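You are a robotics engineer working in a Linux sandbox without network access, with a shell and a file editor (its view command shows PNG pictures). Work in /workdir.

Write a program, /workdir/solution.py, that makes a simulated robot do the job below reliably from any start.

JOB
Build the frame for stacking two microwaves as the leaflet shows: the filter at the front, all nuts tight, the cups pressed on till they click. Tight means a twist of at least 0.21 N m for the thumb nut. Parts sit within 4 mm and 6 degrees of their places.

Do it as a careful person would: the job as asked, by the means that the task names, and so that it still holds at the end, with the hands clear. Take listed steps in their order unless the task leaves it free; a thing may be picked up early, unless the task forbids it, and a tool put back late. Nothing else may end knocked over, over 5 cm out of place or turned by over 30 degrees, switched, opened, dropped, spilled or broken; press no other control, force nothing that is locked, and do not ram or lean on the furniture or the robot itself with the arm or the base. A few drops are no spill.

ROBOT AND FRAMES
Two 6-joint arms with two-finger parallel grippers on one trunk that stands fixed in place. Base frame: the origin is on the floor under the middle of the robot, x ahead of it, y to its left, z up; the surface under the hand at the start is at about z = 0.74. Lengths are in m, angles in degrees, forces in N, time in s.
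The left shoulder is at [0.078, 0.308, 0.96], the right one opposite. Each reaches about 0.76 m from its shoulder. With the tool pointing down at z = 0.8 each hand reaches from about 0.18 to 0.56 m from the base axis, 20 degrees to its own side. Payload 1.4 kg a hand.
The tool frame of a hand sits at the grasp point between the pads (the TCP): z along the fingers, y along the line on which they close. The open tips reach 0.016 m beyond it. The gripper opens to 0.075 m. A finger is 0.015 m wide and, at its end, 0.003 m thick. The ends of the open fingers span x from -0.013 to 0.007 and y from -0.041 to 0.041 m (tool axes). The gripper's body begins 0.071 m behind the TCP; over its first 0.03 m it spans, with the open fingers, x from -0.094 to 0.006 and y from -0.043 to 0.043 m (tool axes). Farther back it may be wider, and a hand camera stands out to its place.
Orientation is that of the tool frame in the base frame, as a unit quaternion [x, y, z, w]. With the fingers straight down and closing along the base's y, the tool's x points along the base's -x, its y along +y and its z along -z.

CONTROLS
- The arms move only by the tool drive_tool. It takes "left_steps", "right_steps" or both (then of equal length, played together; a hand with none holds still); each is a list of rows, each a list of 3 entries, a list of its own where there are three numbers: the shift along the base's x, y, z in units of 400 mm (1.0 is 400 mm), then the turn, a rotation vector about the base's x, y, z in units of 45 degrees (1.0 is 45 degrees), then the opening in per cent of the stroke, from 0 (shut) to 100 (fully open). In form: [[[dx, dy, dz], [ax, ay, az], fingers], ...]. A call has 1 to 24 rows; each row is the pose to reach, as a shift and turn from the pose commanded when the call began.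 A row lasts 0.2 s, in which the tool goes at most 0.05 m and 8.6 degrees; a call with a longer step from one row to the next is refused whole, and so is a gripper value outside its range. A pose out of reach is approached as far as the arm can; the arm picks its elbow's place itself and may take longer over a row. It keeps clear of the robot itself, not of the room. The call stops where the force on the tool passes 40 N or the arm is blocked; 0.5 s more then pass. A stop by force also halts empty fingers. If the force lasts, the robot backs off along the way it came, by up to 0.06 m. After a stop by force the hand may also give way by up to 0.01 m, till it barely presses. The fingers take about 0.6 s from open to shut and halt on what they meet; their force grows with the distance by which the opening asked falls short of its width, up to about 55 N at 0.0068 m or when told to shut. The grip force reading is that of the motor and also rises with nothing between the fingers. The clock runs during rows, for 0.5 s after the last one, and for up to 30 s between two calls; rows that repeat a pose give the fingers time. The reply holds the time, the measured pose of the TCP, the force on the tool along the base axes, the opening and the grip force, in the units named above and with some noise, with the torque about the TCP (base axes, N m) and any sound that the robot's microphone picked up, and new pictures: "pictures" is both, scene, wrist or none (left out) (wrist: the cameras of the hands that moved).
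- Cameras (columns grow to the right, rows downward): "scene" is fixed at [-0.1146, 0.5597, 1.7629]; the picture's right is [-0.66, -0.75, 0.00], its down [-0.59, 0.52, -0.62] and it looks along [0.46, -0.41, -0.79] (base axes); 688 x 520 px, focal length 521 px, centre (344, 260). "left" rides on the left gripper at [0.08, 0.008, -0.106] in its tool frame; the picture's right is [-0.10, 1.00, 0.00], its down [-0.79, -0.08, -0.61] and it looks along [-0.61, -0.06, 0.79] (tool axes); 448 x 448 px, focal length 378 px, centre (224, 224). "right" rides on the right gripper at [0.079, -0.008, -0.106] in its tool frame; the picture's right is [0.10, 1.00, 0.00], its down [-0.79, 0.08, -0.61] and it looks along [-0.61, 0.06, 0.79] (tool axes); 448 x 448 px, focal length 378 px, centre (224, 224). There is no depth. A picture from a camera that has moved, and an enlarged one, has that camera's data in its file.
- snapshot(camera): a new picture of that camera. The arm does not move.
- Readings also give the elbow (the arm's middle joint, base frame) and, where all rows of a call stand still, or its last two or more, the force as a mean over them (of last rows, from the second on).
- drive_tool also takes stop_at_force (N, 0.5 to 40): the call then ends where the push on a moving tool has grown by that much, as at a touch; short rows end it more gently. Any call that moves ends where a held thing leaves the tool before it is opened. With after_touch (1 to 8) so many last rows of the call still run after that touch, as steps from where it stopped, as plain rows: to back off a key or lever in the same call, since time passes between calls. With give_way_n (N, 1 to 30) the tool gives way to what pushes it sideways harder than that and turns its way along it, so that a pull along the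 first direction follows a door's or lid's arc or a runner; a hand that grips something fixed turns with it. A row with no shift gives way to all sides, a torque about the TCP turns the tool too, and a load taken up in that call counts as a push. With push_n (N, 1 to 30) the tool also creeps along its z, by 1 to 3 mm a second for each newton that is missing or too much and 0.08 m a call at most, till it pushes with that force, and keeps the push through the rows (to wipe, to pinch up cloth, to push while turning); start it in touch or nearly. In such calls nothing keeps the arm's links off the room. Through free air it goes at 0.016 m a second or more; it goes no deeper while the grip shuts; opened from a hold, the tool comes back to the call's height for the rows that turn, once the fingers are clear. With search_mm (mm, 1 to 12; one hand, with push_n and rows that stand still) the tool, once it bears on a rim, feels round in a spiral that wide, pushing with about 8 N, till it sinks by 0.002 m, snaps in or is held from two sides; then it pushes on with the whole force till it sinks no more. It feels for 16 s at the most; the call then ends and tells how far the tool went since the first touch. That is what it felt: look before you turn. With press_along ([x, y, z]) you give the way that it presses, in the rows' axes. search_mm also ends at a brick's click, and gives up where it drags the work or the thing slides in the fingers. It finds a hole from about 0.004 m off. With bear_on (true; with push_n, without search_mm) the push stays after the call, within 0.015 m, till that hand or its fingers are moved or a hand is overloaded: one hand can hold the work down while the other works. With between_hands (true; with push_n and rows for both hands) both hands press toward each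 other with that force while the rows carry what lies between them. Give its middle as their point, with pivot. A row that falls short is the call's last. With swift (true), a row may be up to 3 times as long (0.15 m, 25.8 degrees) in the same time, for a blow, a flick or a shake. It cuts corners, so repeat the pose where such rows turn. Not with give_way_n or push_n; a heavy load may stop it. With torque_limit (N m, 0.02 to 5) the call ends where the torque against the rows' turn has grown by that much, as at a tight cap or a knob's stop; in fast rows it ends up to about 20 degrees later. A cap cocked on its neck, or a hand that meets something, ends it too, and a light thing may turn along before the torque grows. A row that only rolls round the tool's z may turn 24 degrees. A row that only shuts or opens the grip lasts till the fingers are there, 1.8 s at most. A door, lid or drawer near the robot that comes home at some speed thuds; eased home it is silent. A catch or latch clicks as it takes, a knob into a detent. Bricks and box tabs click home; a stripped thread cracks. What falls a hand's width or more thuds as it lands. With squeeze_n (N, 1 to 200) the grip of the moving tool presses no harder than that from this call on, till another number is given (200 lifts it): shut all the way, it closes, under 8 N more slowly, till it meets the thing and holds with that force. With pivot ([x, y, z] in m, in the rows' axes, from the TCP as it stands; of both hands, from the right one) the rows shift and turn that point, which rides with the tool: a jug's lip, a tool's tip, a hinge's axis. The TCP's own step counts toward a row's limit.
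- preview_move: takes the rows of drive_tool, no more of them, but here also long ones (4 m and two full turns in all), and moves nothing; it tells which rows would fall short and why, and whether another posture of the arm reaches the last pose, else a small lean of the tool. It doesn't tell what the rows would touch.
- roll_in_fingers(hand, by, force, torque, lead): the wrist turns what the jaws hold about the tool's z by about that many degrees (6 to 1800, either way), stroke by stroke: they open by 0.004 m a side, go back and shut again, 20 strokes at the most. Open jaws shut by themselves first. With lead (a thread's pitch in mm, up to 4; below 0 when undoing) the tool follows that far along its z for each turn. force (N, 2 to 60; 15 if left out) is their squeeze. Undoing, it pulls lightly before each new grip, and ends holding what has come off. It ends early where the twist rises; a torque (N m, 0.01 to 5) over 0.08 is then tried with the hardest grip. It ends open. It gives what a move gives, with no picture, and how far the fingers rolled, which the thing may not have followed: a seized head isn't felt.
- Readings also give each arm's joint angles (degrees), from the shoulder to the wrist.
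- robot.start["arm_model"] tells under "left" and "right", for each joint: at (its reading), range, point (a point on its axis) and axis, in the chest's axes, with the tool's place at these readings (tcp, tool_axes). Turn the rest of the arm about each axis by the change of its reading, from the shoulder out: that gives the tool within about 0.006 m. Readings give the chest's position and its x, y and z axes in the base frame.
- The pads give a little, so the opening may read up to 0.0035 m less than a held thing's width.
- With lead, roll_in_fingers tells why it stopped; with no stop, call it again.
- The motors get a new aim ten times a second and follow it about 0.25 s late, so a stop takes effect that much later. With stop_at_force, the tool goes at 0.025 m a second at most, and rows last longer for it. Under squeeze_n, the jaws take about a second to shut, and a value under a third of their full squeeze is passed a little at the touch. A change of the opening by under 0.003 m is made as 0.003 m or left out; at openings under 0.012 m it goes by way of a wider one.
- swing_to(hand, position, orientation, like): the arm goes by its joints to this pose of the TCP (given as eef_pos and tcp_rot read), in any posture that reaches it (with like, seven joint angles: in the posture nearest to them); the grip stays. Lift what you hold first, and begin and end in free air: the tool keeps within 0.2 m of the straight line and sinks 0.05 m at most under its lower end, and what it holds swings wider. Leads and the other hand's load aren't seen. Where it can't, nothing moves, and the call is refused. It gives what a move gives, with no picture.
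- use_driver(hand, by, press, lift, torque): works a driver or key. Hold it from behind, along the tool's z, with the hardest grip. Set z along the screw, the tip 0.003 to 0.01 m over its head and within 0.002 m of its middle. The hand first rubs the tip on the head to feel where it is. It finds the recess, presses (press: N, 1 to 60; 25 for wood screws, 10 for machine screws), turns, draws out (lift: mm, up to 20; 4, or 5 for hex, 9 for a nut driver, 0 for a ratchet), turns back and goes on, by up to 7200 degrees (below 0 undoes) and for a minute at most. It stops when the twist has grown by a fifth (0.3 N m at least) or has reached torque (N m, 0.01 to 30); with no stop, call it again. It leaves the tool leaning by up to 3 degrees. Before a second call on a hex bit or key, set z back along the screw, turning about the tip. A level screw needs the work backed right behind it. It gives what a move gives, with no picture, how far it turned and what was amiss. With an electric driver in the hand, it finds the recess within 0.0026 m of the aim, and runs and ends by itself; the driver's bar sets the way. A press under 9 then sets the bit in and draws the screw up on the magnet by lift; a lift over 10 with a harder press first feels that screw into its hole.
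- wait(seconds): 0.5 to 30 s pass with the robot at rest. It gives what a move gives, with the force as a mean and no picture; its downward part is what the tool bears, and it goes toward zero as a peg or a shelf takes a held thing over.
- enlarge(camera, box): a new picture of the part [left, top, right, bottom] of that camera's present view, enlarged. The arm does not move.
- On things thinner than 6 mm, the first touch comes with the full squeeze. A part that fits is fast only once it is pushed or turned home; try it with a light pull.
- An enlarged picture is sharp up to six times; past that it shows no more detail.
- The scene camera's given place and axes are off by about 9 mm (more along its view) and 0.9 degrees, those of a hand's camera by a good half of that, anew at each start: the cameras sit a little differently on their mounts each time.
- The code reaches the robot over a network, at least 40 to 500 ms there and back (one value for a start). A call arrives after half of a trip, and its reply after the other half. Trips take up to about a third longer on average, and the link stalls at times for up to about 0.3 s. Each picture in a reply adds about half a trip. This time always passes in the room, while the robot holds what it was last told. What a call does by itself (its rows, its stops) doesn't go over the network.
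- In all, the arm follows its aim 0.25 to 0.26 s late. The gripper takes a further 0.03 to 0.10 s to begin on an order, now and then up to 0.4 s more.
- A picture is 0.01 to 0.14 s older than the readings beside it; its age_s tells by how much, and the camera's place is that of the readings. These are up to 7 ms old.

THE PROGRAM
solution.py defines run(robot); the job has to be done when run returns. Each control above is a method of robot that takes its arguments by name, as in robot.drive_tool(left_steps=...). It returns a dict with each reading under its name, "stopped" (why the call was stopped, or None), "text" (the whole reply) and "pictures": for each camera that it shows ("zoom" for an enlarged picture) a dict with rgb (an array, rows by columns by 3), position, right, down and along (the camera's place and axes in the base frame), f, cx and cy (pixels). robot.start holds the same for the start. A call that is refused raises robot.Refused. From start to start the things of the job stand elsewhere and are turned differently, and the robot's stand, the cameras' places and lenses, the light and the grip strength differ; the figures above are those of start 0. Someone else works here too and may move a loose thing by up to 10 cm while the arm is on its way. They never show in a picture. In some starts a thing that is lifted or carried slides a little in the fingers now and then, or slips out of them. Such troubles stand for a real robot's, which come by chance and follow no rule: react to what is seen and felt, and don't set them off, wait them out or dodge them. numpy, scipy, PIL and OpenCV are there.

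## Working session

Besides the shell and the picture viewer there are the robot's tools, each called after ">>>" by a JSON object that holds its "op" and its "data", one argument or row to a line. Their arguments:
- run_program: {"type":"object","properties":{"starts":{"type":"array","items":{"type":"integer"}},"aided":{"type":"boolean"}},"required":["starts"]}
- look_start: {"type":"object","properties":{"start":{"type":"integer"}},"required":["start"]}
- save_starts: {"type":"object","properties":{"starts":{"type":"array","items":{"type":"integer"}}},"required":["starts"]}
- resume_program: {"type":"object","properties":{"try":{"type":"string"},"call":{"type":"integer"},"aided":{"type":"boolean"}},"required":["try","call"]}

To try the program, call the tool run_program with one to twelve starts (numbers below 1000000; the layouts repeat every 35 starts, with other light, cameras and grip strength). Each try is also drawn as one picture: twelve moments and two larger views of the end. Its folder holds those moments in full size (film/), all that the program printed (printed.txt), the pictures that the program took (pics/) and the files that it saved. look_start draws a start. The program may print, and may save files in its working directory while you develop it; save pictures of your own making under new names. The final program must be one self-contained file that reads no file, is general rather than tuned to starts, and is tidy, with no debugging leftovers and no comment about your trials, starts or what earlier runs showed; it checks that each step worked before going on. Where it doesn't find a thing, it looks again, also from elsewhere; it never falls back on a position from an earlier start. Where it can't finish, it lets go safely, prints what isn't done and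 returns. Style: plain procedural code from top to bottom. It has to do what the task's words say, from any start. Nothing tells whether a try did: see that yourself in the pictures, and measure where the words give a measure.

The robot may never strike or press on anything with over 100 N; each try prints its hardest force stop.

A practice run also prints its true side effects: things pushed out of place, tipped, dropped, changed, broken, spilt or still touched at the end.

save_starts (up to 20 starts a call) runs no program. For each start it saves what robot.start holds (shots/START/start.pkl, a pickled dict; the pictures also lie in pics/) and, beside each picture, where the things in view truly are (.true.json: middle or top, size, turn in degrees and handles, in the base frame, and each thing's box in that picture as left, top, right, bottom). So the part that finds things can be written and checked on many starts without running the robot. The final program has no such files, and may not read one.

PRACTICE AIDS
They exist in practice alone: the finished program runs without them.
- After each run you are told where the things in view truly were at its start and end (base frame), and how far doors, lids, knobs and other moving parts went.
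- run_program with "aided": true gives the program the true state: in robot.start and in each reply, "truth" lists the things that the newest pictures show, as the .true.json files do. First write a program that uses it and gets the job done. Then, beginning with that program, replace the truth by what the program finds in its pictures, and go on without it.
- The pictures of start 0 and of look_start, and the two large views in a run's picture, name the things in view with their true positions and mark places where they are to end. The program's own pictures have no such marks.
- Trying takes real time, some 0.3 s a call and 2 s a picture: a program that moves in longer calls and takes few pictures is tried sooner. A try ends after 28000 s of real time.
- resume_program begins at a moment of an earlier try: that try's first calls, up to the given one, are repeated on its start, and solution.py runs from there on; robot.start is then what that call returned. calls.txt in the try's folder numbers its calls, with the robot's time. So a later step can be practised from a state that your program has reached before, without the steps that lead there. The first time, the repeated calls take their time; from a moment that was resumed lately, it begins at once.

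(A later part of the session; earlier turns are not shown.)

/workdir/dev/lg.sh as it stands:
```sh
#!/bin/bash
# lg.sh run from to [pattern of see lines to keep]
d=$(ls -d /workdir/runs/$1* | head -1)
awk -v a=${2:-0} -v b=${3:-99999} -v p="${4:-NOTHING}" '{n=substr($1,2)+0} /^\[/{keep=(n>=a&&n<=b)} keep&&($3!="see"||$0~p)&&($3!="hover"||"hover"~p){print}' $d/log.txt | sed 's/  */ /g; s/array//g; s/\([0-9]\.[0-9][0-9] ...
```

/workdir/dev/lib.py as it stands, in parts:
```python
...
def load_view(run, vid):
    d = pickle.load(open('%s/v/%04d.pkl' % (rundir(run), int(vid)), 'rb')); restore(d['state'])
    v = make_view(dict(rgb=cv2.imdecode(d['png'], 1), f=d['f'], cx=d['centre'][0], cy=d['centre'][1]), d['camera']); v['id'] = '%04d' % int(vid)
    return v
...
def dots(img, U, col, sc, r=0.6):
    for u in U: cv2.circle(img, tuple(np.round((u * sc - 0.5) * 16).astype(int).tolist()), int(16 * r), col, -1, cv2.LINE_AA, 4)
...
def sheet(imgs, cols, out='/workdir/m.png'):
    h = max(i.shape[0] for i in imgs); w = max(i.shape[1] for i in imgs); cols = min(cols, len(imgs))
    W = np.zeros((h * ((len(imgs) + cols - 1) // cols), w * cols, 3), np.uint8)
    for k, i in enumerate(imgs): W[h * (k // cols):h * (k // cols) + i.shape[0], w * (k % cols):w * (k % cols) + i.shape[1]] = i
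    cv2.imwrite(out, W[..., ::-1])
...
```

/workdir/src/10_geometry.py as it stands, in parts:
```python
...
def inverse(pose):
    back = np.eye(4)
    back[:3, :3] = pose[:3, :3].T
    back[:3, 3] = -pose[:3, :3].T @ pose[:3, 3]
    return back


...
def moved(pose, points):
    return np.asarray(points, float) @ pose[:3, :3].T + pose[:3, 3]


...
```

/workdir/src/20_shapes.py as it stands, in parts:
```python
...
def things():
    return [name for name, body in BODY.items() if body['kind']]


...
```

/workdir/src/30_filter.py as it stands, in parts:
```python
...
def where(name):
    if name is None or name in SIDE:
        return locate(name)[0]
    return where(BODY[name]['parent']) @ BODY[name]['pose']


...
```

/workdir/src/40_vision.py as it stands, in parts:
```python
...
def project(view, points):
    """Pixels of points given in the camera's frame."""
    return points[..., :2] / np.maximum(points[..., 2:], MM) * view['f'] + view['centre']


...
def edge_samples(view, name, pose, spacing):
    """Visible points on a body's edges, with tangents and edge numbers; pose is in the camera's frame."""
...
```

```bash
cd /workdir && cat src/45_discover.py; cat dev/e11.py dev/e12.py dev/e13.py dev/show.py dev/lib.py dev/calls.py; ls start0 start0/pics
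```

```text
# ---------------------------------------------------------------- finding the small parts by their colour

COLOUR = {'pillar': 'blue', 'nut': 'orange', 'cup': 'black', 'stop': 'red'}
# The ways in which each kind can rest on a level top, the usual one first.
PANEL_RESTS = [shift(z=0.032), shift(z=0.0015) @ turn(0, 90)]
RESTS = {
    'pillar': [shift(z=0.025), shift(z=0.02) @ turn(0, 90)],
    'nut': [shift(z=0.00725), shift(z=0.00725) @ turn(0, 180), shift(z=0.0145) @ turn(0, 90)],
    'cup': [shift(z=0.009), shift(z=0.02) @ turn(0, 90)],
    'stop': [shift(z=0.0245), shift(z=0.007) @ turn(1, 90), shift(z=0.018) @ turn(0, 90), shift(z=0.0245) @ turn(0, 180)],
    'rail': [shift(z=0.025), shift(z=0.005)], 'short vent': PANEL_RESTS, 'long vent': PANEL_RESTS, 'filter': PANEL_RESTS,
}
COMPASS = ring(0, 0, 0, 1, 16)[:-1, :2]


def new_name(kind):
    return next('%s %d' % (kind, number) for number in range(1, 99) if '%s %d' % (kind, number) not in BODY)


def carried(poses, points):
    """The points as each of several poses places them."""
    return points @ poses[:, :3, :3].transpose(0, 2, 1) + poses[:, None, :3, 3]


def outlines(view, kind, poses):
    """For poses in the camera's frame: the pixel of the part's middle, and the steps from it to its outline."""
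    pixels = project(view, carried(poses, SHAPE[kind]['corners']))
    rims = np.take_along_axis(pixels, np.argmax(pixels @ COMPASS.T, axis=1)[:, :, None], axis=1)
    middles = project(view, poses[:, None, :3, 3])
    return middles, np.concatenate([rims, (rims + np.roll(rims, 1, axis=1)) / 2], axis=1) - middles


def sample(image, pixels):
    return cv2.remap(image, np.float32(pixels - 0.5), None, cv2.INTER_LINEAR, borderMode=cv2.BORDER_REPLICATE)


def colour_share(view, name, pose, rings=(0.45, 0.8)):
    """How much of a part at this pose in the room shows its colour, and how much of it is in sight."""
    kind, camera = BODY[name]['kind'], where(view['camera'])
    local = inverse(camera) @ pose
    middles, steps = outlines(view, kind, local[None])
    pixels = np.concatenate([middles + steps * share for share in rings], axis=1)
    points = np.c_[(pixels[0] - view['centre']) / view['f'], np.ones(pixels.shape[1])] * local[2, 3]
    seen = in_picture(view, points) & in_sight(view, moved(camera, points), name)
    return sample(colour_mask(view, COLOUR[kind]), pixels)[0][seen].sum() / max(seen.sum(), 1), seen.mean()


def rest_guesses(view, kind, pixels):
    """For each way of resting, the pose on the table whose outline best fits the colour round some pixels."""
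    mask = cv2.GaussianBlur(colour_mask(view, COLOUR[kind]), (0, 0), 1.5)
    back, level, guesses = inverse(where(view['camera'])), TABLE + 0.004, []
    for rest in RESTS[kind]:
        places = on_level(view, pixels[RANDOM.integers(len(pixels), size=300)], level + rest[2, 3])
        tries = np.c_[places[:, :2], RANDOM.normal((level, 0, 0, 0), (0, 0.02, 0.02, 9), (300, 4))]
        for scatter in (1, 0.6, 0.35, 0.2):
            poses = np.tile(np.eye(4), (len(tries), 1, 1))
            poses[:, :3, :3] = Rotation.from_euler('ZYX', tries[:, :2:-1]).as_matrix()
            poses[:, :3, 3] = tries[:, :3]
            middles, steps = outlines(view, kind, back @ poses @ rest)
            scores = sum(weight * sample(mask, middles + steps * share).mean(axis=1)
                         for share, weight in ((0.5, 0.3), (0.88, 0.7), (1.14, -0.6)))
            scores -= np.sum((tries[:, 3:5] / 0.9) ** 2, axis=1) + ((tries[:, 2] - level) / 0.05) ** 2
            order = np.argsort(-scores)
            tries = np.repeat(tries[order[:10]], 15, axis=0)
            tries[np.arange(150) % 15 > 0] += RANDOM.normal(0, (0.004, 0.004, 0.003, 0.1, 0.1, 0.3), (140, 6)) * scatter
        guesses.append((scores[order[0]] + 0.08 * (not guesses), poses[order[0]] @ rest))
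    return sorted(guesses, key=lambda guess: -guess[0])


def enter_part(view, kind, pixels):
    """Fits a new part of this kind round some pixels, and enters it if it is borne out."""
    name, guesses, fits = new_name(kind), rest_guesses(view, kind, pixels), []
    for score, pose in guesses:
        if score > max(0.8 if kind == 'cup' else 0.55, guesses[0][0] - 0.2):
            put_body(name, kind, None, pose, spread(5, 5, 5, 8, 8, 8))
            fit = match(view, name, [pose], spread(1.5, 1.5, 1.5, 5, 5, 5))
            if fit:
                fits.append((fit['support'] + score, pose, fit))
    if fits:
        _, pose, fit = max(fits, key=lambda entry: entry[0])
        put_body(name, kind, None, pose, spread(5, 5, 5, 8, 8, 8))
        pose = where(view['camera']) @ fit['pose']
        share, seen = colour_share(view, name, pose)
        beside = colour_share(view, name, pose, (1.2, 1.35))[0]
        found = fit['support'] > 0.6 and share > 0.8 and seen > 0.7 and beside < (0.25 if kind == 'cup' else 0.45)
        dbg_sight(view, name, dict(fit, note='new %s share %.2f seen %.2f beside %.2f' % (['%.2f' % g[0] for g in guesses], share, seen, beside)), found)  #dbg
        if found:
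            fuse(name, view['camera'], fit['pose'], fit['information'], fit['pull'])
            return
    if name in BODY:
        forget(name)


def loose(kind):
    return [name for name, body in BODY.items() if body['kind'] == kind and body['parent'] is None]


def review(view, kinds=COLOUR):
    """Brings the loose small parts up to date: measures them, forgets those that are gone, enters new ones."""
    eye = where(view['camera'])[:3, 3]
    for kind in kinds:
        for name in loose(kind):
            if colour_share(view, name, where(name))[1] > 0.6:
                sight(view, name, support=0.45)
                if colour_share(view, name, where(name))[0] < 0.7:
                    forget(name)
        pixels = np.argwhere(colour_mask(view, COLOUR[kind])[2::4, 2::4])[:, ::-1] * 4 + 2.5
        points = on_level(view, pixels, TABLE + 0.012)
        keep = (np.abs(points - (0.47, 0, TABLE)) < (0.37, 0.85, 1)).all(axis=1) & (np.linalg.norm(points - eye, axis=1) < 0.6)
        if kind == 'stop':
            keep &= (np.abs(moved(inverse(where('plate')), points)[:, :2] - (-0.09, 0)) > (0.036, 0.086)).any(axis=1)
        for _ in range(6):
            keep[keep] = in_sight(view, points[keep])
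            if keep.sum() < 8 or not FILTER['free']:
                break
            gaps = np.linalg.norm(points[keep][::keep.sum() // 200 + 1, None] - points, axis=2)
            near = gaps[np.argmax((keep & (gaps < 0.015)).sum(axis=1) - 0.3 * (keep & (gaps < 0.05)).sum(axis=1))]
            if (keep & (near < 0.02)).sum() >= 6:
                enter_part(view, kind, pixels[keep & (near < 0.02)])
            keep &= near > 0.025


# ---------------------------------------------------------------- finding the rails and panels by their edges

def evidence_in(view):
    """What a view tells for and against edges, by direction and pixel, with its straight lines and dark places."""
    grid = np.dstack(np.meshgrid(*map(np.arange, view['size']))) + np.float32(0.5)
    near = 1 / (1 + np.sum((edge_map(view) - grid) ** 2, axis=3, dtype=np.float32) / 6)
    coarse = grid[4::8, 4::8]
    clear = in_sight(view, on_level(view, coarse.reshape(-1, 2), TABLE + 0.04)).reshape(coarse.shape[:2])
    clear = cv2.erode(cv2.resize(np.float32(clear), view['size']), np.ones((7, 7)), borderValue=0)
    lines = cv2.HoughLinesP(view['contours'] * np.uint8(clear), 1, DEG / 2, 35, minLineLength=45, maxLineGap=4)
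    return dict(edges=np.float16([(layer - cv2.blur(layer, (31, 31)) - 0.12) * clear for layer in near]),
                dark=(colour_mask(view, 'black') - 0.5) * clear, pose=where(view['camera']),
                lines=[[on_level(view, ends.reshape(2, 2) + 0.5, level) for level in (0, 1e-3)]
                       for ends in (lines if lines is not None else ())],
                **{key: view[key] for key in ('f', 'centre', 'size')})


def long_scores(seen, kind, rest, poses):
    """How well one view's evidence bears out a long part at each of some places."""
    form = SHAPE[kind]
    heights = moved(rest, form['points'])[:, 2]
    odds = np.random.default_rng(0).random(len(heights)) * np.bincount(form['groups'])[form['groups']] ** 0.4
    pick = np.argsort(odds + 99 * (heights < heights.min() + MM / 2))[:200]
    local = inverse(seen['pose']) @ poses @ rest
    pixels = project(seen, carried(local, form['points'][pick]))
    steps = project(seen, carried(local, form['points'][pick] + form['tangents'][pick] * MM)) - pixels
    direction = np.round(np.arctan2(-steps[..., 0], steps[..., 1]) / math.pi * 12).astype(int) % 12
    column, row = np.moveaxis(np.clip(pixels, 0, seen['size'] - 1).astype(int), 2, 0)
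    scores = seen['edges'][direction, row, column].mean(axis=1, dtype=float)
    if kind == 'filter':
        inside = project(seen, carried(local, block(np.linspace(-0.21, 0.21, 30), (0,), (-0.005, 0.018))))
        column, row = np.moveaxis(np.clip(inside, 0, seen['size'] - 1).astype(int), 2, 0)
        scores += 0.4 * seen['dark'][row, column].mean(axis=1)
    return scores


def long_guess(evidence, kind, rest, near, reach):
    """The best place for a long part within a reach (along, across, degrees) of a place, with its score."""
    corners = moved(rest, SHAPE[kind]['corners'][:8])
    offsets = block(np.arange(-0.6, 0.6, 0.008) * SHAPE[kind]['size'], np.unique(corners[:, 1]), (corners[:, 2].max(),))
    places = [np.zeros((0, 4, 4))]
    for seen in evidence:
        poses = [np.zeros((0, 4, 4))]
        for low, high in seen['lines']:
            a, b = low + (high - low) * (TABLE + offsets[0, 2]) / 1e-3
            for flip in (0, 180):
                line = shift(*(a + b) / 2) @ turn(2, math.atan2(b[1] - a[1], b[0] - a[0]) / DEG + flip)
                if angle_between(line, near) < reach[2]:
                    centres = moved(line, -offsets)
                    centres = centres[(np.abs(moved(inverse(near), centres)[:, :2]) < reach[:2]).all(axis=1)]
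                    poses.append(np.tile(line, (len(centres), 1, 1)))
                    poses[-1][:, :3, 3] = centres
        poses = np.concatenate(poses)
        places.append(poses[np.argsort(-long_scores(seen, kind, rest, poses))[:150]])
    places = np.concatenate(places)
    for scatter in (1, 0.7, 0.4, 0.3) if len(places) else ():
        scores = sum(long_scores(seen, kind, rest, places) for seen in evidence)
        best = places[np.argsort(-scores)[:20]]
        places = np.array([pose @ twist(RANDOM.normal(0, (0.003, 0.002, 0.001, 0, 0, 0.012)) * scatter * (i > 0))
                           for pose in best for i in range(15)])
    return (scores.max(), best[0] @ rest) if len(places) else (0.0, None)


def run(robot):
    start_filter(robot.start)
    calibrate(robot); checkpoint(robot, 'calibrated')
    survey(robot); dbg_parts(); checkpoint(robot, 'surveyed')
def run(robot):
    resumed(robot)
    for y in (0.23, -0.23):
        for x in (0.13, -0.13):
            install(robot, 'pillar', shift(x, y, 0.028))
    checkpoint(robot, 'pillars')
def run(robot):
    resumed(robot); DBG['max_setbacks'] = 1
    try:
        install(robot, 'long vent', shift(0.13, 0, 0.027) @ turn(2, 90)); checkpoint(robot, 'long')
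        for y in (0.23, -0.23):
            install(robot, 'short vent', shift(0, y, 0.027)); checkpoint(robot, 'short')
        install(robot, 'filter', shift(-0.13, 0, 0.027) @ turn(2, 90)); checkpoint(robot, 'filter')
        for y in (0.23, -0.23):
            install(robot, 'rail', shift(0, y, 0.058)); checkpoint(robot, 'rail')
    except Exception:
        log(traceback.format_exc())
import sys
exec(open('/workdir/dev/lib.py').read())
run, cols, sc = sys.argv[1], int(sys.argv[2]), float(sys.argv[3]); imgs = []
for a in sys.argv[4:]:
    ids = [i for i in view_ids(run) if int(a.split('-')[0]) <= i <= int(a.split('-')[-1])]
    for i in ids:
        v = load_view(run, i); imgs.append(overlay(v, many('%s/v/%04d.fit' % (rundir(run), i)), sc))
sheet(imgs, cols)
import glob as _g
exec(''.join(open(p).read() for p in sorted(_g.glob('/workdir/src/*.py'))) + open('/workdir/dev/harness.py').read())
def log(*a): print(*a)
def many(path):
    out = []
    if os.path.exists(path):
        with open(path, 'rb') as f:
            while True:
                try: out.append(pickle.load(f))
                except EOFError: break
    return out
def rundir(r): return (_g.glob('/workdir/runs/%s' % r) or sorted(_g.glob('/workdir/runs/%s*' % r)))[0]
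def load_view(run, vid):
    d = pickle.load(open('%s/v/%04d.pkl' % (rundir(run), int(vid)), 'rb')); restore(d['state'])
    v = make_view(dict(rgb=cv2.imdecode(d['png'], 1), f=d['f'], cx=d['centre'][0], cy=d['centre'][1]), d['camera']); v['id'] = '%04d' % int(vid)
    return v
def view_ids(run): return sorted(int(os.path.basename(p)[:4]) for p in _g.glob(rundir(run) + '/v/*.pkl'))
def dots(img, U, col, sc, r=0.6):
    for u in U: cv2.circle(img, tuple(np.round((u * sc - 0.5) * 16).astype(int).tolist()), int(16 * r), col, -1, cv2.LINE_AA, 4)
def overlay(view, fits, sc=1.0):
    img = cv2.resize(np.ascontiguousarray(view['rgb']), None, fx=sc, fy=sc, interpolation=cv2.INTER_CUBIC if sc > 1 else cv2.INTER_AREA)
    for f in fits:
        U = project(view, moved(f['pose'], f['dbg'][2])); g = f['dbg'][1]
        dots(img, U[g], (0, 255, 0) if f.get('found', True) else (255, 255, 0), sc); dots(img, U[~g], (255, 0, 255), sc)
    cv2.putText(img, view.get('id', ''), (2, 12), 0, 0.45, (255, 255, 0), 1)
    return img
def sheet(imgs, cols, out='/workdir/m.png'):
    h = max(i.shape[0] for i in imgs); w = max(i.shape[1] for i in imgs); cols = min(cols, len(imgs))
    W = np.zeros((h * ((len(imgs) + cols - 1) // cols), w * cols, 3), np.uint8)
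    for k, i in enumerate(imgs): W[h * (k // cols):h * (k // cols) + i.shape[0], w * (k % cols):w * (k % cols) + i.shape[1]] = i
    cv2.imwrite(out, W[..., ::-1])
def dbg_sight(view, name, fit, found):
    if fit:
        view.setdefault('fits', []).append(dict(fit, found=found, name=name))
        if VERBOSE[0]: print('  see', view.get('id'), name, found, 'sup %.2f n %d sur %.1f' % (fit['support'], fit['count'], fit['surprise']), fmt(untwist(inverse(inverse(where(view['camera'])) @ where(name)) @ fit['pose'])), fit.get('note', ''))
def dbg_view(view): pass
def plot(series, w=440, h=300, title=''):
    img = np.full((h, w, 3), 255, np.uint8); X = np.concatenate([s[0] for s in series]); Y = np.concatenate([s[1] for s in series])
    x0, x1, y0, y1 = X.min(), X.max() + 1e-9, Y.min(), Y.max() + 1e-9
    f = lambda x, y: (int(45 + (x - x0) / (x1 - x0) * (w - 55)), int(h - 20 - (y - y0) / (y1 - y0) * (h - 40)))
    for y in np.linspace(y0, y1, 5): cv2.line(img, f(x0, y), f(x1, y), (225, 225, 225)); cv2.putText(img, '%.2f' % y, (0, f(x0, y)[1] + 4), 0, 0.38, (0, 0, 0))
    for x in np.linspace(x0, x1, 5): cv2.line(img, f(x, y0), f(x, y1), (225, 225, 225)); cv2.putText(img, '%.2f' % x, (f(x, y0)[0] - 22, h - 4), 0, 0.38, (0, 0, 0))
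    for s, c in zip(series, [(220, 0, 0), (0, 0, 220), (0, 150, 0), (200, 120, 0), (150, 0, 150), (0, 150, 150)] * 9):
        P = [f(x, y) for x, y in zip(s[0], s[1])]
        for p in P: cv2.circle(img, p, 2, c, -1)
        if len(s) > 2:
            for a, b in zip(P[:-1], P[1:]): cv2.line(img, a, b, c, 1, cv2.LINE_AA)
    cv2.putText(img, title, (50, 12), 0, 0.45, (0, 0, 0)); return img

VERBOSE = [True]
def replay_view(run, i):
    """Loads a view but keeps the present filter, taking over only the arms' postures."""
    keep = state(); v = load_view(run, i); post = {h: {k: ARM[h][k] for k in POSTURE + ('opening', 'read')} for h in ARM}; restore(keep)
    for h, arm in ARM.items():
        k = np.exp(-np.linalg.norm(post[h]['q'] - arm['q']) / 40); w = slice(arm['columns'].stop - 6, arm['columns'].stop)
        FILTER['cov'][w] *= k; FILTER['cov'][:, w] *= k; FILTER['cov'][w, w] += np.diag(WANDER ** 2 * (1 - k ** 2)); arm['terms'][-6:] *= k; arm.update(post[h])
    return v
sys_path = __import__('sys').path; sys_path.insert(0, '/workdir/dev')
from tab import truth as start_truth
TRUE_NAME = {'pillar': 'corner pillar', 'nut': 'thumb nut', 'cup': 'foot cup', 'stop': 'rear stop', 'rail': 'top rail', 'short vent': 'short vent panel', 'long vent': 'long vent panel', 'filter': 'air filter', 'plate': 'stacking plate'}
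import sys
exec(open('/workdir/dev/lib.py').read())
run, hand, a, b = sys.argv[1], sys.argv[2], int(sys.argv[3]), int(sys.argv[4])
for c in many(rundir(run) + '/calls.pkl'):
    if a <= c['n'] <= b and c['control'] not in ('snapshot', 'enlarge'):
        A = c['arms'][hand]; d = untwist(inverse(A['command']) @ A['read'])
        print(c['n'], '%.0f' % c['t'], c['control'][:5], (A['read'][:3, 3] / MM).round(1), 'lag', ((A['read'][:3, 3] - A['command'][:3, 3]) / MM).round(1), (d[3:] / DEG).round(1), 'F', A['force'], 'T', A['torque'], 'o %.1f' % (A['opening'] / MM), A['squeeze'])
start0:
pics

start0/pics:
000_left.json
000_left.png
000_right.json
000_right.png
000_scene.json
000_scene.png
```

View /workdir/start0/pics/000_scene.png

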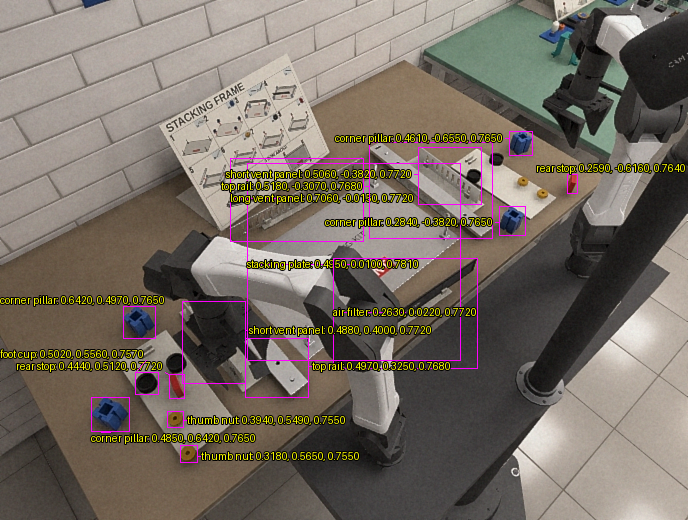

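```bash
cd /workdir && ls runs/031* && bash dev/lg.sh 031 830 999 "cup|hover" | head -70; python3 dev/tab.py 2>/dev/null | head -5; cat dev/tab.py
```

```text
calls.pkl
calls.txt
ck
film
film.png
log.txt
pics
printed.txt
solution.py
v
[830 1381s] tip [-0.4 0.8 -7.9] [-0.4 0.2 5.7]
[831 1382s] press 3 [-0.5 0.6 -7.6] [-1.5 -0.3 4.3] [ 4. -1. 4.]
[832 1383s] press 6 [-0.5 0.9 -7.8] [0.6 0.4 5.4] [ 7. -3. 7.]
[833 1385s] press 9 [-1. 0.9 -8.4] [-0.5 0.6 9.3] [11. -4. 10.]
[834 1386s] press 12 [-1.2 0.6 -8.9] [ 0.7 -0.4 10.2] [15. -5. 13.]
[835 1387s] press 16 [-1.4 0.5 -9.5] [ 0.7 0.6 13.9] [20. -7. 18.]
[836 1389s] REPLY drive_tool None ['heard: snap']
[836 1389s] press 20 [ -1.1 1.2 -10.4] [-0.7 0.9 17.5] [26. -8. 21.]
[837 1390s] press 24 [ -1.3 1.1 -10.8] [-0.3 -0.5 22.3] [30. -9. 26.]
[838 1391s] press 28 [ -3.8 1.5 -12.3] [ 1.4 1.5 24.5] [ 33. -12. 29.]
[843 1397s] see 0843 left cup 3 OK sup 0.93 n 155 sur 0.5 (0.07 -0.03 -0.79 | -0.03 -0.06 0.54) 
[843 1397s] see 0843 left cup 3 OK sup 0.90 n 156 sur 0.1 (-0.01 -0.02 -0.03 | -0.01 0.02 0.01) rank 0
[843 1397s] SEATED? cup 3 True [[0.6, -0.4, -0.5]] 3.28
[843 1397s] grasp cup 4 24 1.9 ('left', 'steep 30', 39, ([-0., 0., 14.]), ([-32., 46., 93., 12., 86., -9.]))
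[846 1402s] see 0846 left cup 4 OK sup 0.84 n 157 sur 0.9 (2.62 1.55 3.02 | 0.42 -0.61 0.86) new ['1.08', '0.91'] share 1.00 seen 1.00 beside 0.00
[846 1402s] grasp cup 4 24 1.8 ('left', 'steep 30', 39, ([-0., 0., 14.]), ([-32., 46., 94., 12., 87., -7.]))
[848 1407s] hover [[-0.8, -0.7, 1.5]] 0.13
[849 1409s] closed cup 4 33.8 of 38.6 3.7 (2.27 -0.36 0.74 | -0.05 0.16 0.41)
[850 1411s] lifted [ -4.41 -1.15 -10.31] [-1.62 -2.30 -3.54] [ 0.2 0. -1.9]
[852 1412s] see 0852 left cup 4 OK sup 0.67 n 115 sur 0.9 (-0.20 0.35 0.77 | -0.81 0.73 -2.61) rank 0
[855 1416s] see 0855 left cup 4 OK sup 0.62 n 115 sur 1.5 (0.25 0.12 0.09 | 0.10 0.08 -0.93) rank 0
[859 1421s] see 0859 left cup 4 OK sup 0.62 n 128 sur 1.1 (0.19 0.06 -0.08 | -0.06 0.09 0.28) rank 0
[859 1421s] at [[-2.0, 0.7, 13.0]] [ 6.1 0.6 -0.2]
[859 1421s] hover [[-2.1, 0.7, 3.0]] 0.59
[860 1424s] hover [[-0.9, 0.4, 0.8]] 0.53
[861 1427s] hover [[-0.4, -0.2, 0.7]] 0.52
[862 1430s] hover [[-0.7, 0.5, -0.9]] 0.23
[863 1433s] hover [[-2.1, 1.0, -0.6]] 0.42
[864 1436s] hover [[2.4, 0.7, 1.7]] 0.32
[866 1439s] CHECKPOINT cupover real 147
[867 1441s] at [[1.1, -0.1, 9.6]] [ 3.4 -0.2 -0.8]
[868 1443s] at [[1.8, -0.1, 5.4]] [ 3.4 0.2 -0.4]
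[869 1445s] at [[2.6, 0.3, 3.4]] [ 3.8 -0.6 0. ]
[870 1447s] at [[2.6, -0.3, 1.1]] [ 5.5 -0.6 0.2]
[872 1448s] see 0872 left cup 4 OK sup 0.57 n 129 sur 0.8 (0.16 0.08 0.08 | -0.04 0.15 0.29) rank 0
[872 1448s] at [[1.4, -0.2, 0.5]] [ 5.5 -1. 0.1]
[877 1453s] see 0877 left cup 4 OK sup 0.75 n 159 sur 2.6 (-0.02 -3.07 4.49 | -0.06 -0.02 -2.21) 
[877 1453s] see 0877 left cup 4 OK sup 0.85 n 155 sur 1.6 (-2.15 -2.35 -3.47 | 1.12 -1.04 -0.07) rank 1
[877 1453s] left at [[6.85 0.60 1.55 ]] 2.11
[878 1457s] Traceback (most recent call last):
 File "solution.py", line 2090, in run
 glide(robot, hand, shift(z=0.00) @ goal, 0.00); hover(robot, hand, shift(z=0.00) @ goal, [tip], 1 * MM)
 ~~~~~^^^^^^^^^^^^^^^^^^^^^^^^^^^^^^^^^^^^^^^^^^^
 File "solution.py", line 1178, in glide
 return send(robot, {hand: commands(hand, line(hand, goal, step), 1.0)}, hold, **options)
 ~~~~^^^^^^^^^^^^^^^^^^
 File "solution.py", line 1173, in line
 raise Setback('a pose is out of reach')
<run_path>.Setback: a pose is out of reach

stacking plate [0.52, 0.32, 0.083] {(0.52, 0.32, 0.083)} {'centre', 'tilt', 'box', 'yaw', 'foot_top_z', 'name', 'size'}
   0 0.495 0.010 z0.740  -89
   1 0.438 0.003 z0.740  -86
   2 0.449 -0.008 z0.740  -90
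   3 0.450 0.118 z0.740  -91
import json, pickle, numpy as np
def truth(s):
    out={}
    for c in ('scene','left','right'):
        for t in json.load(open(f'/workdir/shots/{s}/pics/000_{c}.true.json'))['things']:
            out[(t['name'],tuple(t['centre']))]=t
    return list(out.values())
if __name__=='__main__':
  from collections import defaultdict
  D=defaultdict(list)
  for s in range(20):
    for t in truth(s): D[t['name']].append((s,t))
  for n,l in D.items():
    print(n, l[0][1]['size'], set(tuple(t['size']) for s,t in l), set(k for s,t in l for k in t))
    by=defaultdict(list)
    for s,t in l: by[s].append(t)
    for s in by: print('  ',s,' | '.join('%.3f %.3f z%.3f %4d%s'%(t['centre'][0],t['centre'][1],t['foot_top_z'][0],t['yaw'],' T%d'%t['tilt'] if t['tilt'] else '') for t in by[s]))
```

```bash
cd /workdir && python3 dev/show.py 031 3 1.15 843 872 877 && cat runs/031*/printed.txt | tail -5
```

```text
(no output)
```

View /workdir/m.png

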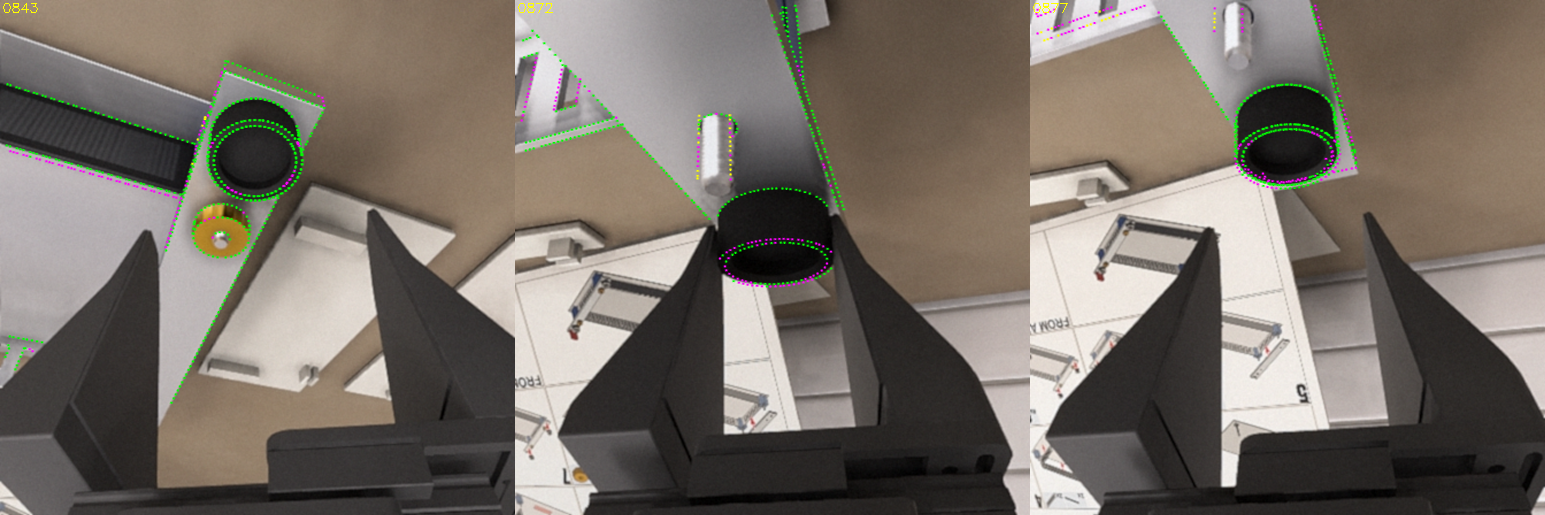

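```bash
cd /workdir && cat dev/t18.py; python3 dev/tab.py | sed -n '/^rear stop/,/^[a-z]/p' | head -24; ls *.png
```

```text
import sys
exec(open('/workdir/dev/lib.py').read())
def dbg_log(*a): OUT.append(a[3] + (' %s w%d'%(a[4][1][6:],a[4][2]) if a[4] else ''))
c=pickle.load(open(_g.glob('/workdir/runs/022_start0/ck/*surveyed*')[0],'rb'))
K={v:k for k,v in TRUE_NAME.items()}
for s in map(int,sys.argv[1:]):
    restore(c['state']); T=start_truth(s); t0=time.time()
    for n in things(): forget(n)
    for h in SIDE: BODY[h+' base']['pose']=np.eye(4); ARM[h]['terms']=ARM_TERMS.copy()
    for t in T:
        k=K[t['name']]; yaw=t['yaw']
        if k=='plate': put_body('plate',k,None,shift(*t['centre'][:2],TABLE)@turn(2,(yaw+45)%90-45),spread(*[1]*6)); continue
        P=shift(*t['centre'])
        if k in('rail','short vent'): P=P@turn(2,(yaw+45)%90-45)@(shift(-0.0137,0,-0.0035) if k=='rail' else np.eye(4))
        elif k in PANELS: P=P@turn(2,(yaw+45)%90+45)
        elif k=='stop' and t['tilt']>45: P=P@turn(2,yaw)@(turn(1,90) if t['foot_top_z'][1]-t['foot_top_z'][0]<0.025 else turn(0,90))
        else: P=P@turn(2,yaw)
        put_body(new_name(k),k,None,P,spread(*[1]*6))
    steps=[('pillar',shift(x,y*.23,.028)) for y in(1,-1) for x in(.13,-.13)]+[('long vent',shift(.13,0,.027)@turn(2,90))]+[('short vent',shift(0,y*.23,.027)) for y in(1,-1)]+[('filter',shift(-.13,0,.027)@turn(2,90))]
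    steps+=[('rail',shift(0,y*.23,.058)) for y in(1,-1)]+[('nut',shift(x,y*.23,.07)) for y in(1,-1) for x in(.13,-.13)]+[('cup',shift(x,y*.23,.072)) for y in(1,-1) for x in(.18,-.18)]+[('stop',shift(.21675,y*.23,.0785)) for y in(1,-1)]
    line_=[]
    coming=[placed(pl_,where('plate')@pl) for k,pl in steps[:-2] for pl_ in SHAPE[k]['solids']]
    for k,pl in steps[-2:]:
        L=[n for n in loose(k) if where(n)[1,3]*pl[1,3]>0]; OUT=[]; H=[h for h in SIDE if SIDE[h]*pl[1,3]>=0]
        if L: choose_grasp(L[0],H,goal_choices(L[0],pl),coming) or choose_grasp(L[0],SIDE,relay_choices(L[0],pl)); line_.append('S:'+'/'.join(OUT))
    for k,pl in steps[:4]:
        G=where('plate')@pl; L=[n for n in loose(k) if k in ('long vent','filter') or where(n)[1,3]*pl[1,3]>0]; OUT=[]
        if L:
            n=min(L,key=lambda n:np.linalg.norm((where(n)-G)[:3,3]*(1,2,0))); choose_grasp(n,[h for h in SIDE if SIDE[h]*pl[1,3]>=0],goal_choices(n,pl)) or choose_grasp(n,SIDE,relay_choices(n,pl)); line_.append(k[0]+':'+'/'.join(OUT))
        else: n=new_name(k)
        put_body(n,k,'plate',pl,spread(*[1]*6))
    print(s,'%.0fs'%(time.time()-t0),'  '.join(line_),flush=True)
rear stop [0.036, 0.014, 0.049] {(0.036, 0.014, 0.049)} {'size', 'foot_top_z', 'yaw', 'tilt', 'centre', 'name', 'box'}
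   0 0.444 0.512 z0.748  -13 | 0.259 -0.616 z0.740  -58
   1 0.770 0.434 z0.740    3 | 0.222 -0.556 z0.740  -29
   2 0.695 0.276 z0.740 -124 | 0.597 -0.553 z0.740  -91
   3 0.534 0.652 z0.748  -46 | 0.313 -0.279 z0.740  168 T90
   4 0.585 0.562 z0.740    7 | 0.626 -0.424 z0.740   81
   5 0.711 0.353 z0.740  147 | 0.673 -0.339 z0.740  173
   6 0.558 0.532 z0.740 -140
   7 0.290 0.685 z0.740  -68 | 0.656 -0.177 z0.740  142
   8 0.709 0.533 z0.740 -145 | 0.521 -0.534 z0.740    1
   9 0.457 0.606 z0.740   74 | 0.306 -0.650 z0.740  -40
   10 0.513 0.551 z0.748  173 | 0.603 -0.572 z0.748 -170
   11 0.652 0.275 z0.740    4 | 0.669 -0.517 z0.740   16
   12 0.546 0.557 z0.748  -27 | 0.441 -0.526 z0.740 -141
   13 0.578 0.538 z0.740  102 | 0.613 -0.475 z0.740   -5
   14 0.686 0.557 z0.740  -38 | 0.487 -0.577 z0.740  104
   15 0.581 0.377 z0.748  141 | 0.596 -0.556 z0.740   -3 T90
   16 0.154 0.513 z0.740 -173
   17 0.214 0.567 z0.740   29 | 0.642 -0.321 z0.740  -50
   18 0.220 0.364 z0.740   -1 | 0.186 -0.667 z0.740 -155
   19 0.526 0.569 z0.740   -6 T90 | 0.375 -0.673 z0.740 -155
corner pillar [0.04, 0.04, 0.05] {(0.04, 0.04, 0.05)} {'size', 'foot_top_z', 'yaw', 'tilt', 'centre', 'name', 'box'}
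m.png
m2.png
```

```bash
cd /workdir && (python3 dev/t18.py 0 1 2 3 4 5 6 7 8 9 > /tmp/a.txt & python3 dev/t18.py 10 11 12 13 14 15 16 17 18 19 > /tmp/b.txt; wait); cat /tmp/a.txt /tmp/b.txt | cut -c1-200; ls runs/00[3-9]*/ | head -30
```

```text
0 6s S:3.0 45 w35  S:3.1 45 w35  p:2.3 38 w40  p:1.3 23 w40  p:1.5 30 w40  p:0.7 15 w40
1 5s S:7.1 60 w35  S:2.0 38 w35  p:0.8 15 w40  p:0.5 0 w40  p:0.9 23 w40  p:0.3 8 w40
2 9s S:inf/3.0 45 w13  S:6.3 38 w37  p:1.1 15 w40  p:0.7 8 w40  p:2.3 38 w40  p:0.3 0 w40
3 6s S:9.1 45 w37  S:inf/6.7 0 w35  p:0.9 15 w40  p:0.9 15 w40  p:7.4 53 w49  p:0.3 0 w40
4 5s S:1.7 30 w35  S:8.6 38 w37  p:1.6 30 w40  p:0.5 0 w40  p:1.9 38 w40  p:5.7 38 w49
5 8s S:inf/5.4 53 w35  S:3.4 38 w35  p:0.8 15 w40  p:1.1 15 w40  p:1.1 23 w40  p:0.3 0 w40
6 3s S:1.8 30 w35  p:0.8 0 w40  p:0.8 8 w40  p:1.1 15 w40  p:1.0 23 w40
7 6s S:1.3 23 w35  S:5.5 38 w37  p:0.6 0 w40  p:1.5 23 w40  p:0.6 15 w40  p:0.3 0 w40
8 5s S:7.1 53 w37  S:4.0 45 w35  p:1.1 23 w40  p:0.6 0 w40  p:2.2 38 w40  p:0.4 0 w40
9 8s S:2.6 38 w35  S:1.7 30 w35  p:2.1 23 w40  p:0.7 0 w40  p:6.6 45 w49  p:0.3 0 w40
10 4s S:2.2 38 w35  S:2.2 38 w35  p:0.8 15 w40  p:0.6 0 w40  p:1.2 23 w40  p:0.3 8 w40
11 4s S:10.1 53 w29  S:5.8 45 w37  p:0.8 15 w40  p:0.4 0 w40  p:1.3 23 w40  p:0.7 15 w40
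12 7s S:3.0 45 w35  S:3.9 53 w35  p:2.4 38 w40  p:1.3 23 w40  p:3.8 53 w40  p:0.5 8 w40
13 7s S:6.5 38 w37  S:2.0 38 w35  p:1.2 15 w40  p:1.0 15 w40  p:1.5 30 w40  p:0.3 0 w40
14 6s S:10.6 53 w37  S:2.1 38 w35  p:1.0 15 w40  p:1.4 23 w40  p:0.7 15 w40  p:0.3 0 w40
15 10s S:2.2 38 w35  S:inf/9.3 17 w22  p:2.3 23 w40  p:1.9 30 w40  p:1.4 30 w40  p:1.5 30 w40
16 6s S:1.2 23 w35  p:1.0 15 w40  p:1.7 30 w40  p:0.5 8 w40  p:0.7 15 w40
17 7s S:2.2 30 w35  S:2.0 38 w35  p:4.4 45 w40  p:0.7 0 w40  p:0.8 15 w40  p:0.3 0 w40
18 5s S:4.7 23 w22  S:1.2 23 w35  p:0.9 15 w40  p:1.9 30 w40  p:1.4 30 w40  p:0.7 15 w40
19 5s S:inf/8.6 23 w35  S:2.1 38 w35  p:1.2 15 w40  p:0.4 0 w40  p:0.9 15 w40  p:1.5 30 w40
runs/003_start0/:
calls.txt
film
film.png
pics
printed.txt
solution.py

runs/004_start0/:
calls.txt
film
film.png
pics
printed.txt
solution.py

runs/005_start0/:
calls.txt
film
film.png
pics
printed.txt
solution.py

runs/006_start0/:
cal.pkl
calls.txt
film
film.png
pics
```

```bash
cd /workdir && cat > dev/pred.py <<'EOF'
import sys
exec(open('/workdir/dev/lib.py').read())
# pred.py run scale x0 y0 x1 y1 ids... : predicted (prior) edges of all things
run, sc = sys.argv[1], float(sys.argv[2]); box = list(map(int, sys.argv[3:7])); imgs = []
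for i in sys.argv[7:]:
    v = load_view(run, i)
    img = cv2.resize(np.ascontiguousarray(v['rgb']), None, fx=sc, fy=sc, interpolation=cv2.INTER_CUBIC)
    for n in things():
        P = inverse(where(v['camera'])) @ where(n); p = edge_samples(v, n, P, 4)[0]
        if len(p): dots(img, project(v, moved(P, p)), (255, 0, 0) if n == 'plate' else (0, 255, 0), sc)
    img = np.ascontiguousarray(img[int(box[1] * sc):int(box[3] * sc), int(box[0] * sc):int(box[2] * sc)]); cv2.putText(img, v['id'], (2, 12), 0, 0.45, (255, 255, 0), 1); imgs.append(img)
sheet(imgs, 3)
EOF
python3 dev/pred.py 031 2.5 100 0 350 260 872 877; bash dev/lg.sh 031 872 877 "." | head -30
```

```text
[872 1448s] see 0872 left plate BAD sup 0.67 n 30 sur 0.1 (0.01 0.03 -0.02 | 0.01 -0.00 -0.00) 
[872 1448s] see 0872 left rail 1 OK sup 0.93 n 148 sur 3.6 (0.96 -0.49 0.34 | -0.04 -0.17 0.07) 
[872 1448s] see 0872 left long vent 1 OK sup 0.66 n 90 sur 3.7 (0.36 -0.19 -0.65 | 0.01 -0.07 -0.01) 
[872 1448s] see 0872 left pillar 3 OK sup 1.00 n 27 sur 0.9 (-0.52 0.09 0.00 | -0.00 -0.00 0.14) 
[872 1448s] see 0872 left cup 4 OK sup 0.57 n 129 sur 0.8 (0.16 0.08 0.08 | -0.04 0.15 0.29) rank 0
[872 1448s] at [[1.4, -0.2, 0.5]] [ 5.5 -1. 0.1]
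[877 1453s] see 0877 left plate BAD sup 0.33 n 12 sur 0.1 (-0.02 -0.02 0.01 | -0.00 0.00 -0.00) 
[877 1453s] see 0877 left rail 1 OK sup 0.73 n 127 sur 3.6 (0.20 -0.86 0.39 | -0.10 -0.07 -0.08) 
[877 1453s] see 0877 left long vent 1 BAD sup 0.24 n 49 sur 0.7 (-0.00 -0.17 0.08 | -0.01 0.01 0.00) 
[877 1453s] see 0877 left cup 4 OK sup 0.75 n 159 sur 2.6 (-0.02 -3.07 4.49 | -0.06 -0.02 -2.21) 
[877 1453s] see 0877 left cup 4 OK sup 0.85 n 155 sur 1.6 (-2.15 -2.35 -3.47 | 1.12 -1.04 -0.07) rank 1
[877 1453s] left at [[6.85 0.60 1.55 ]] 2.11
```

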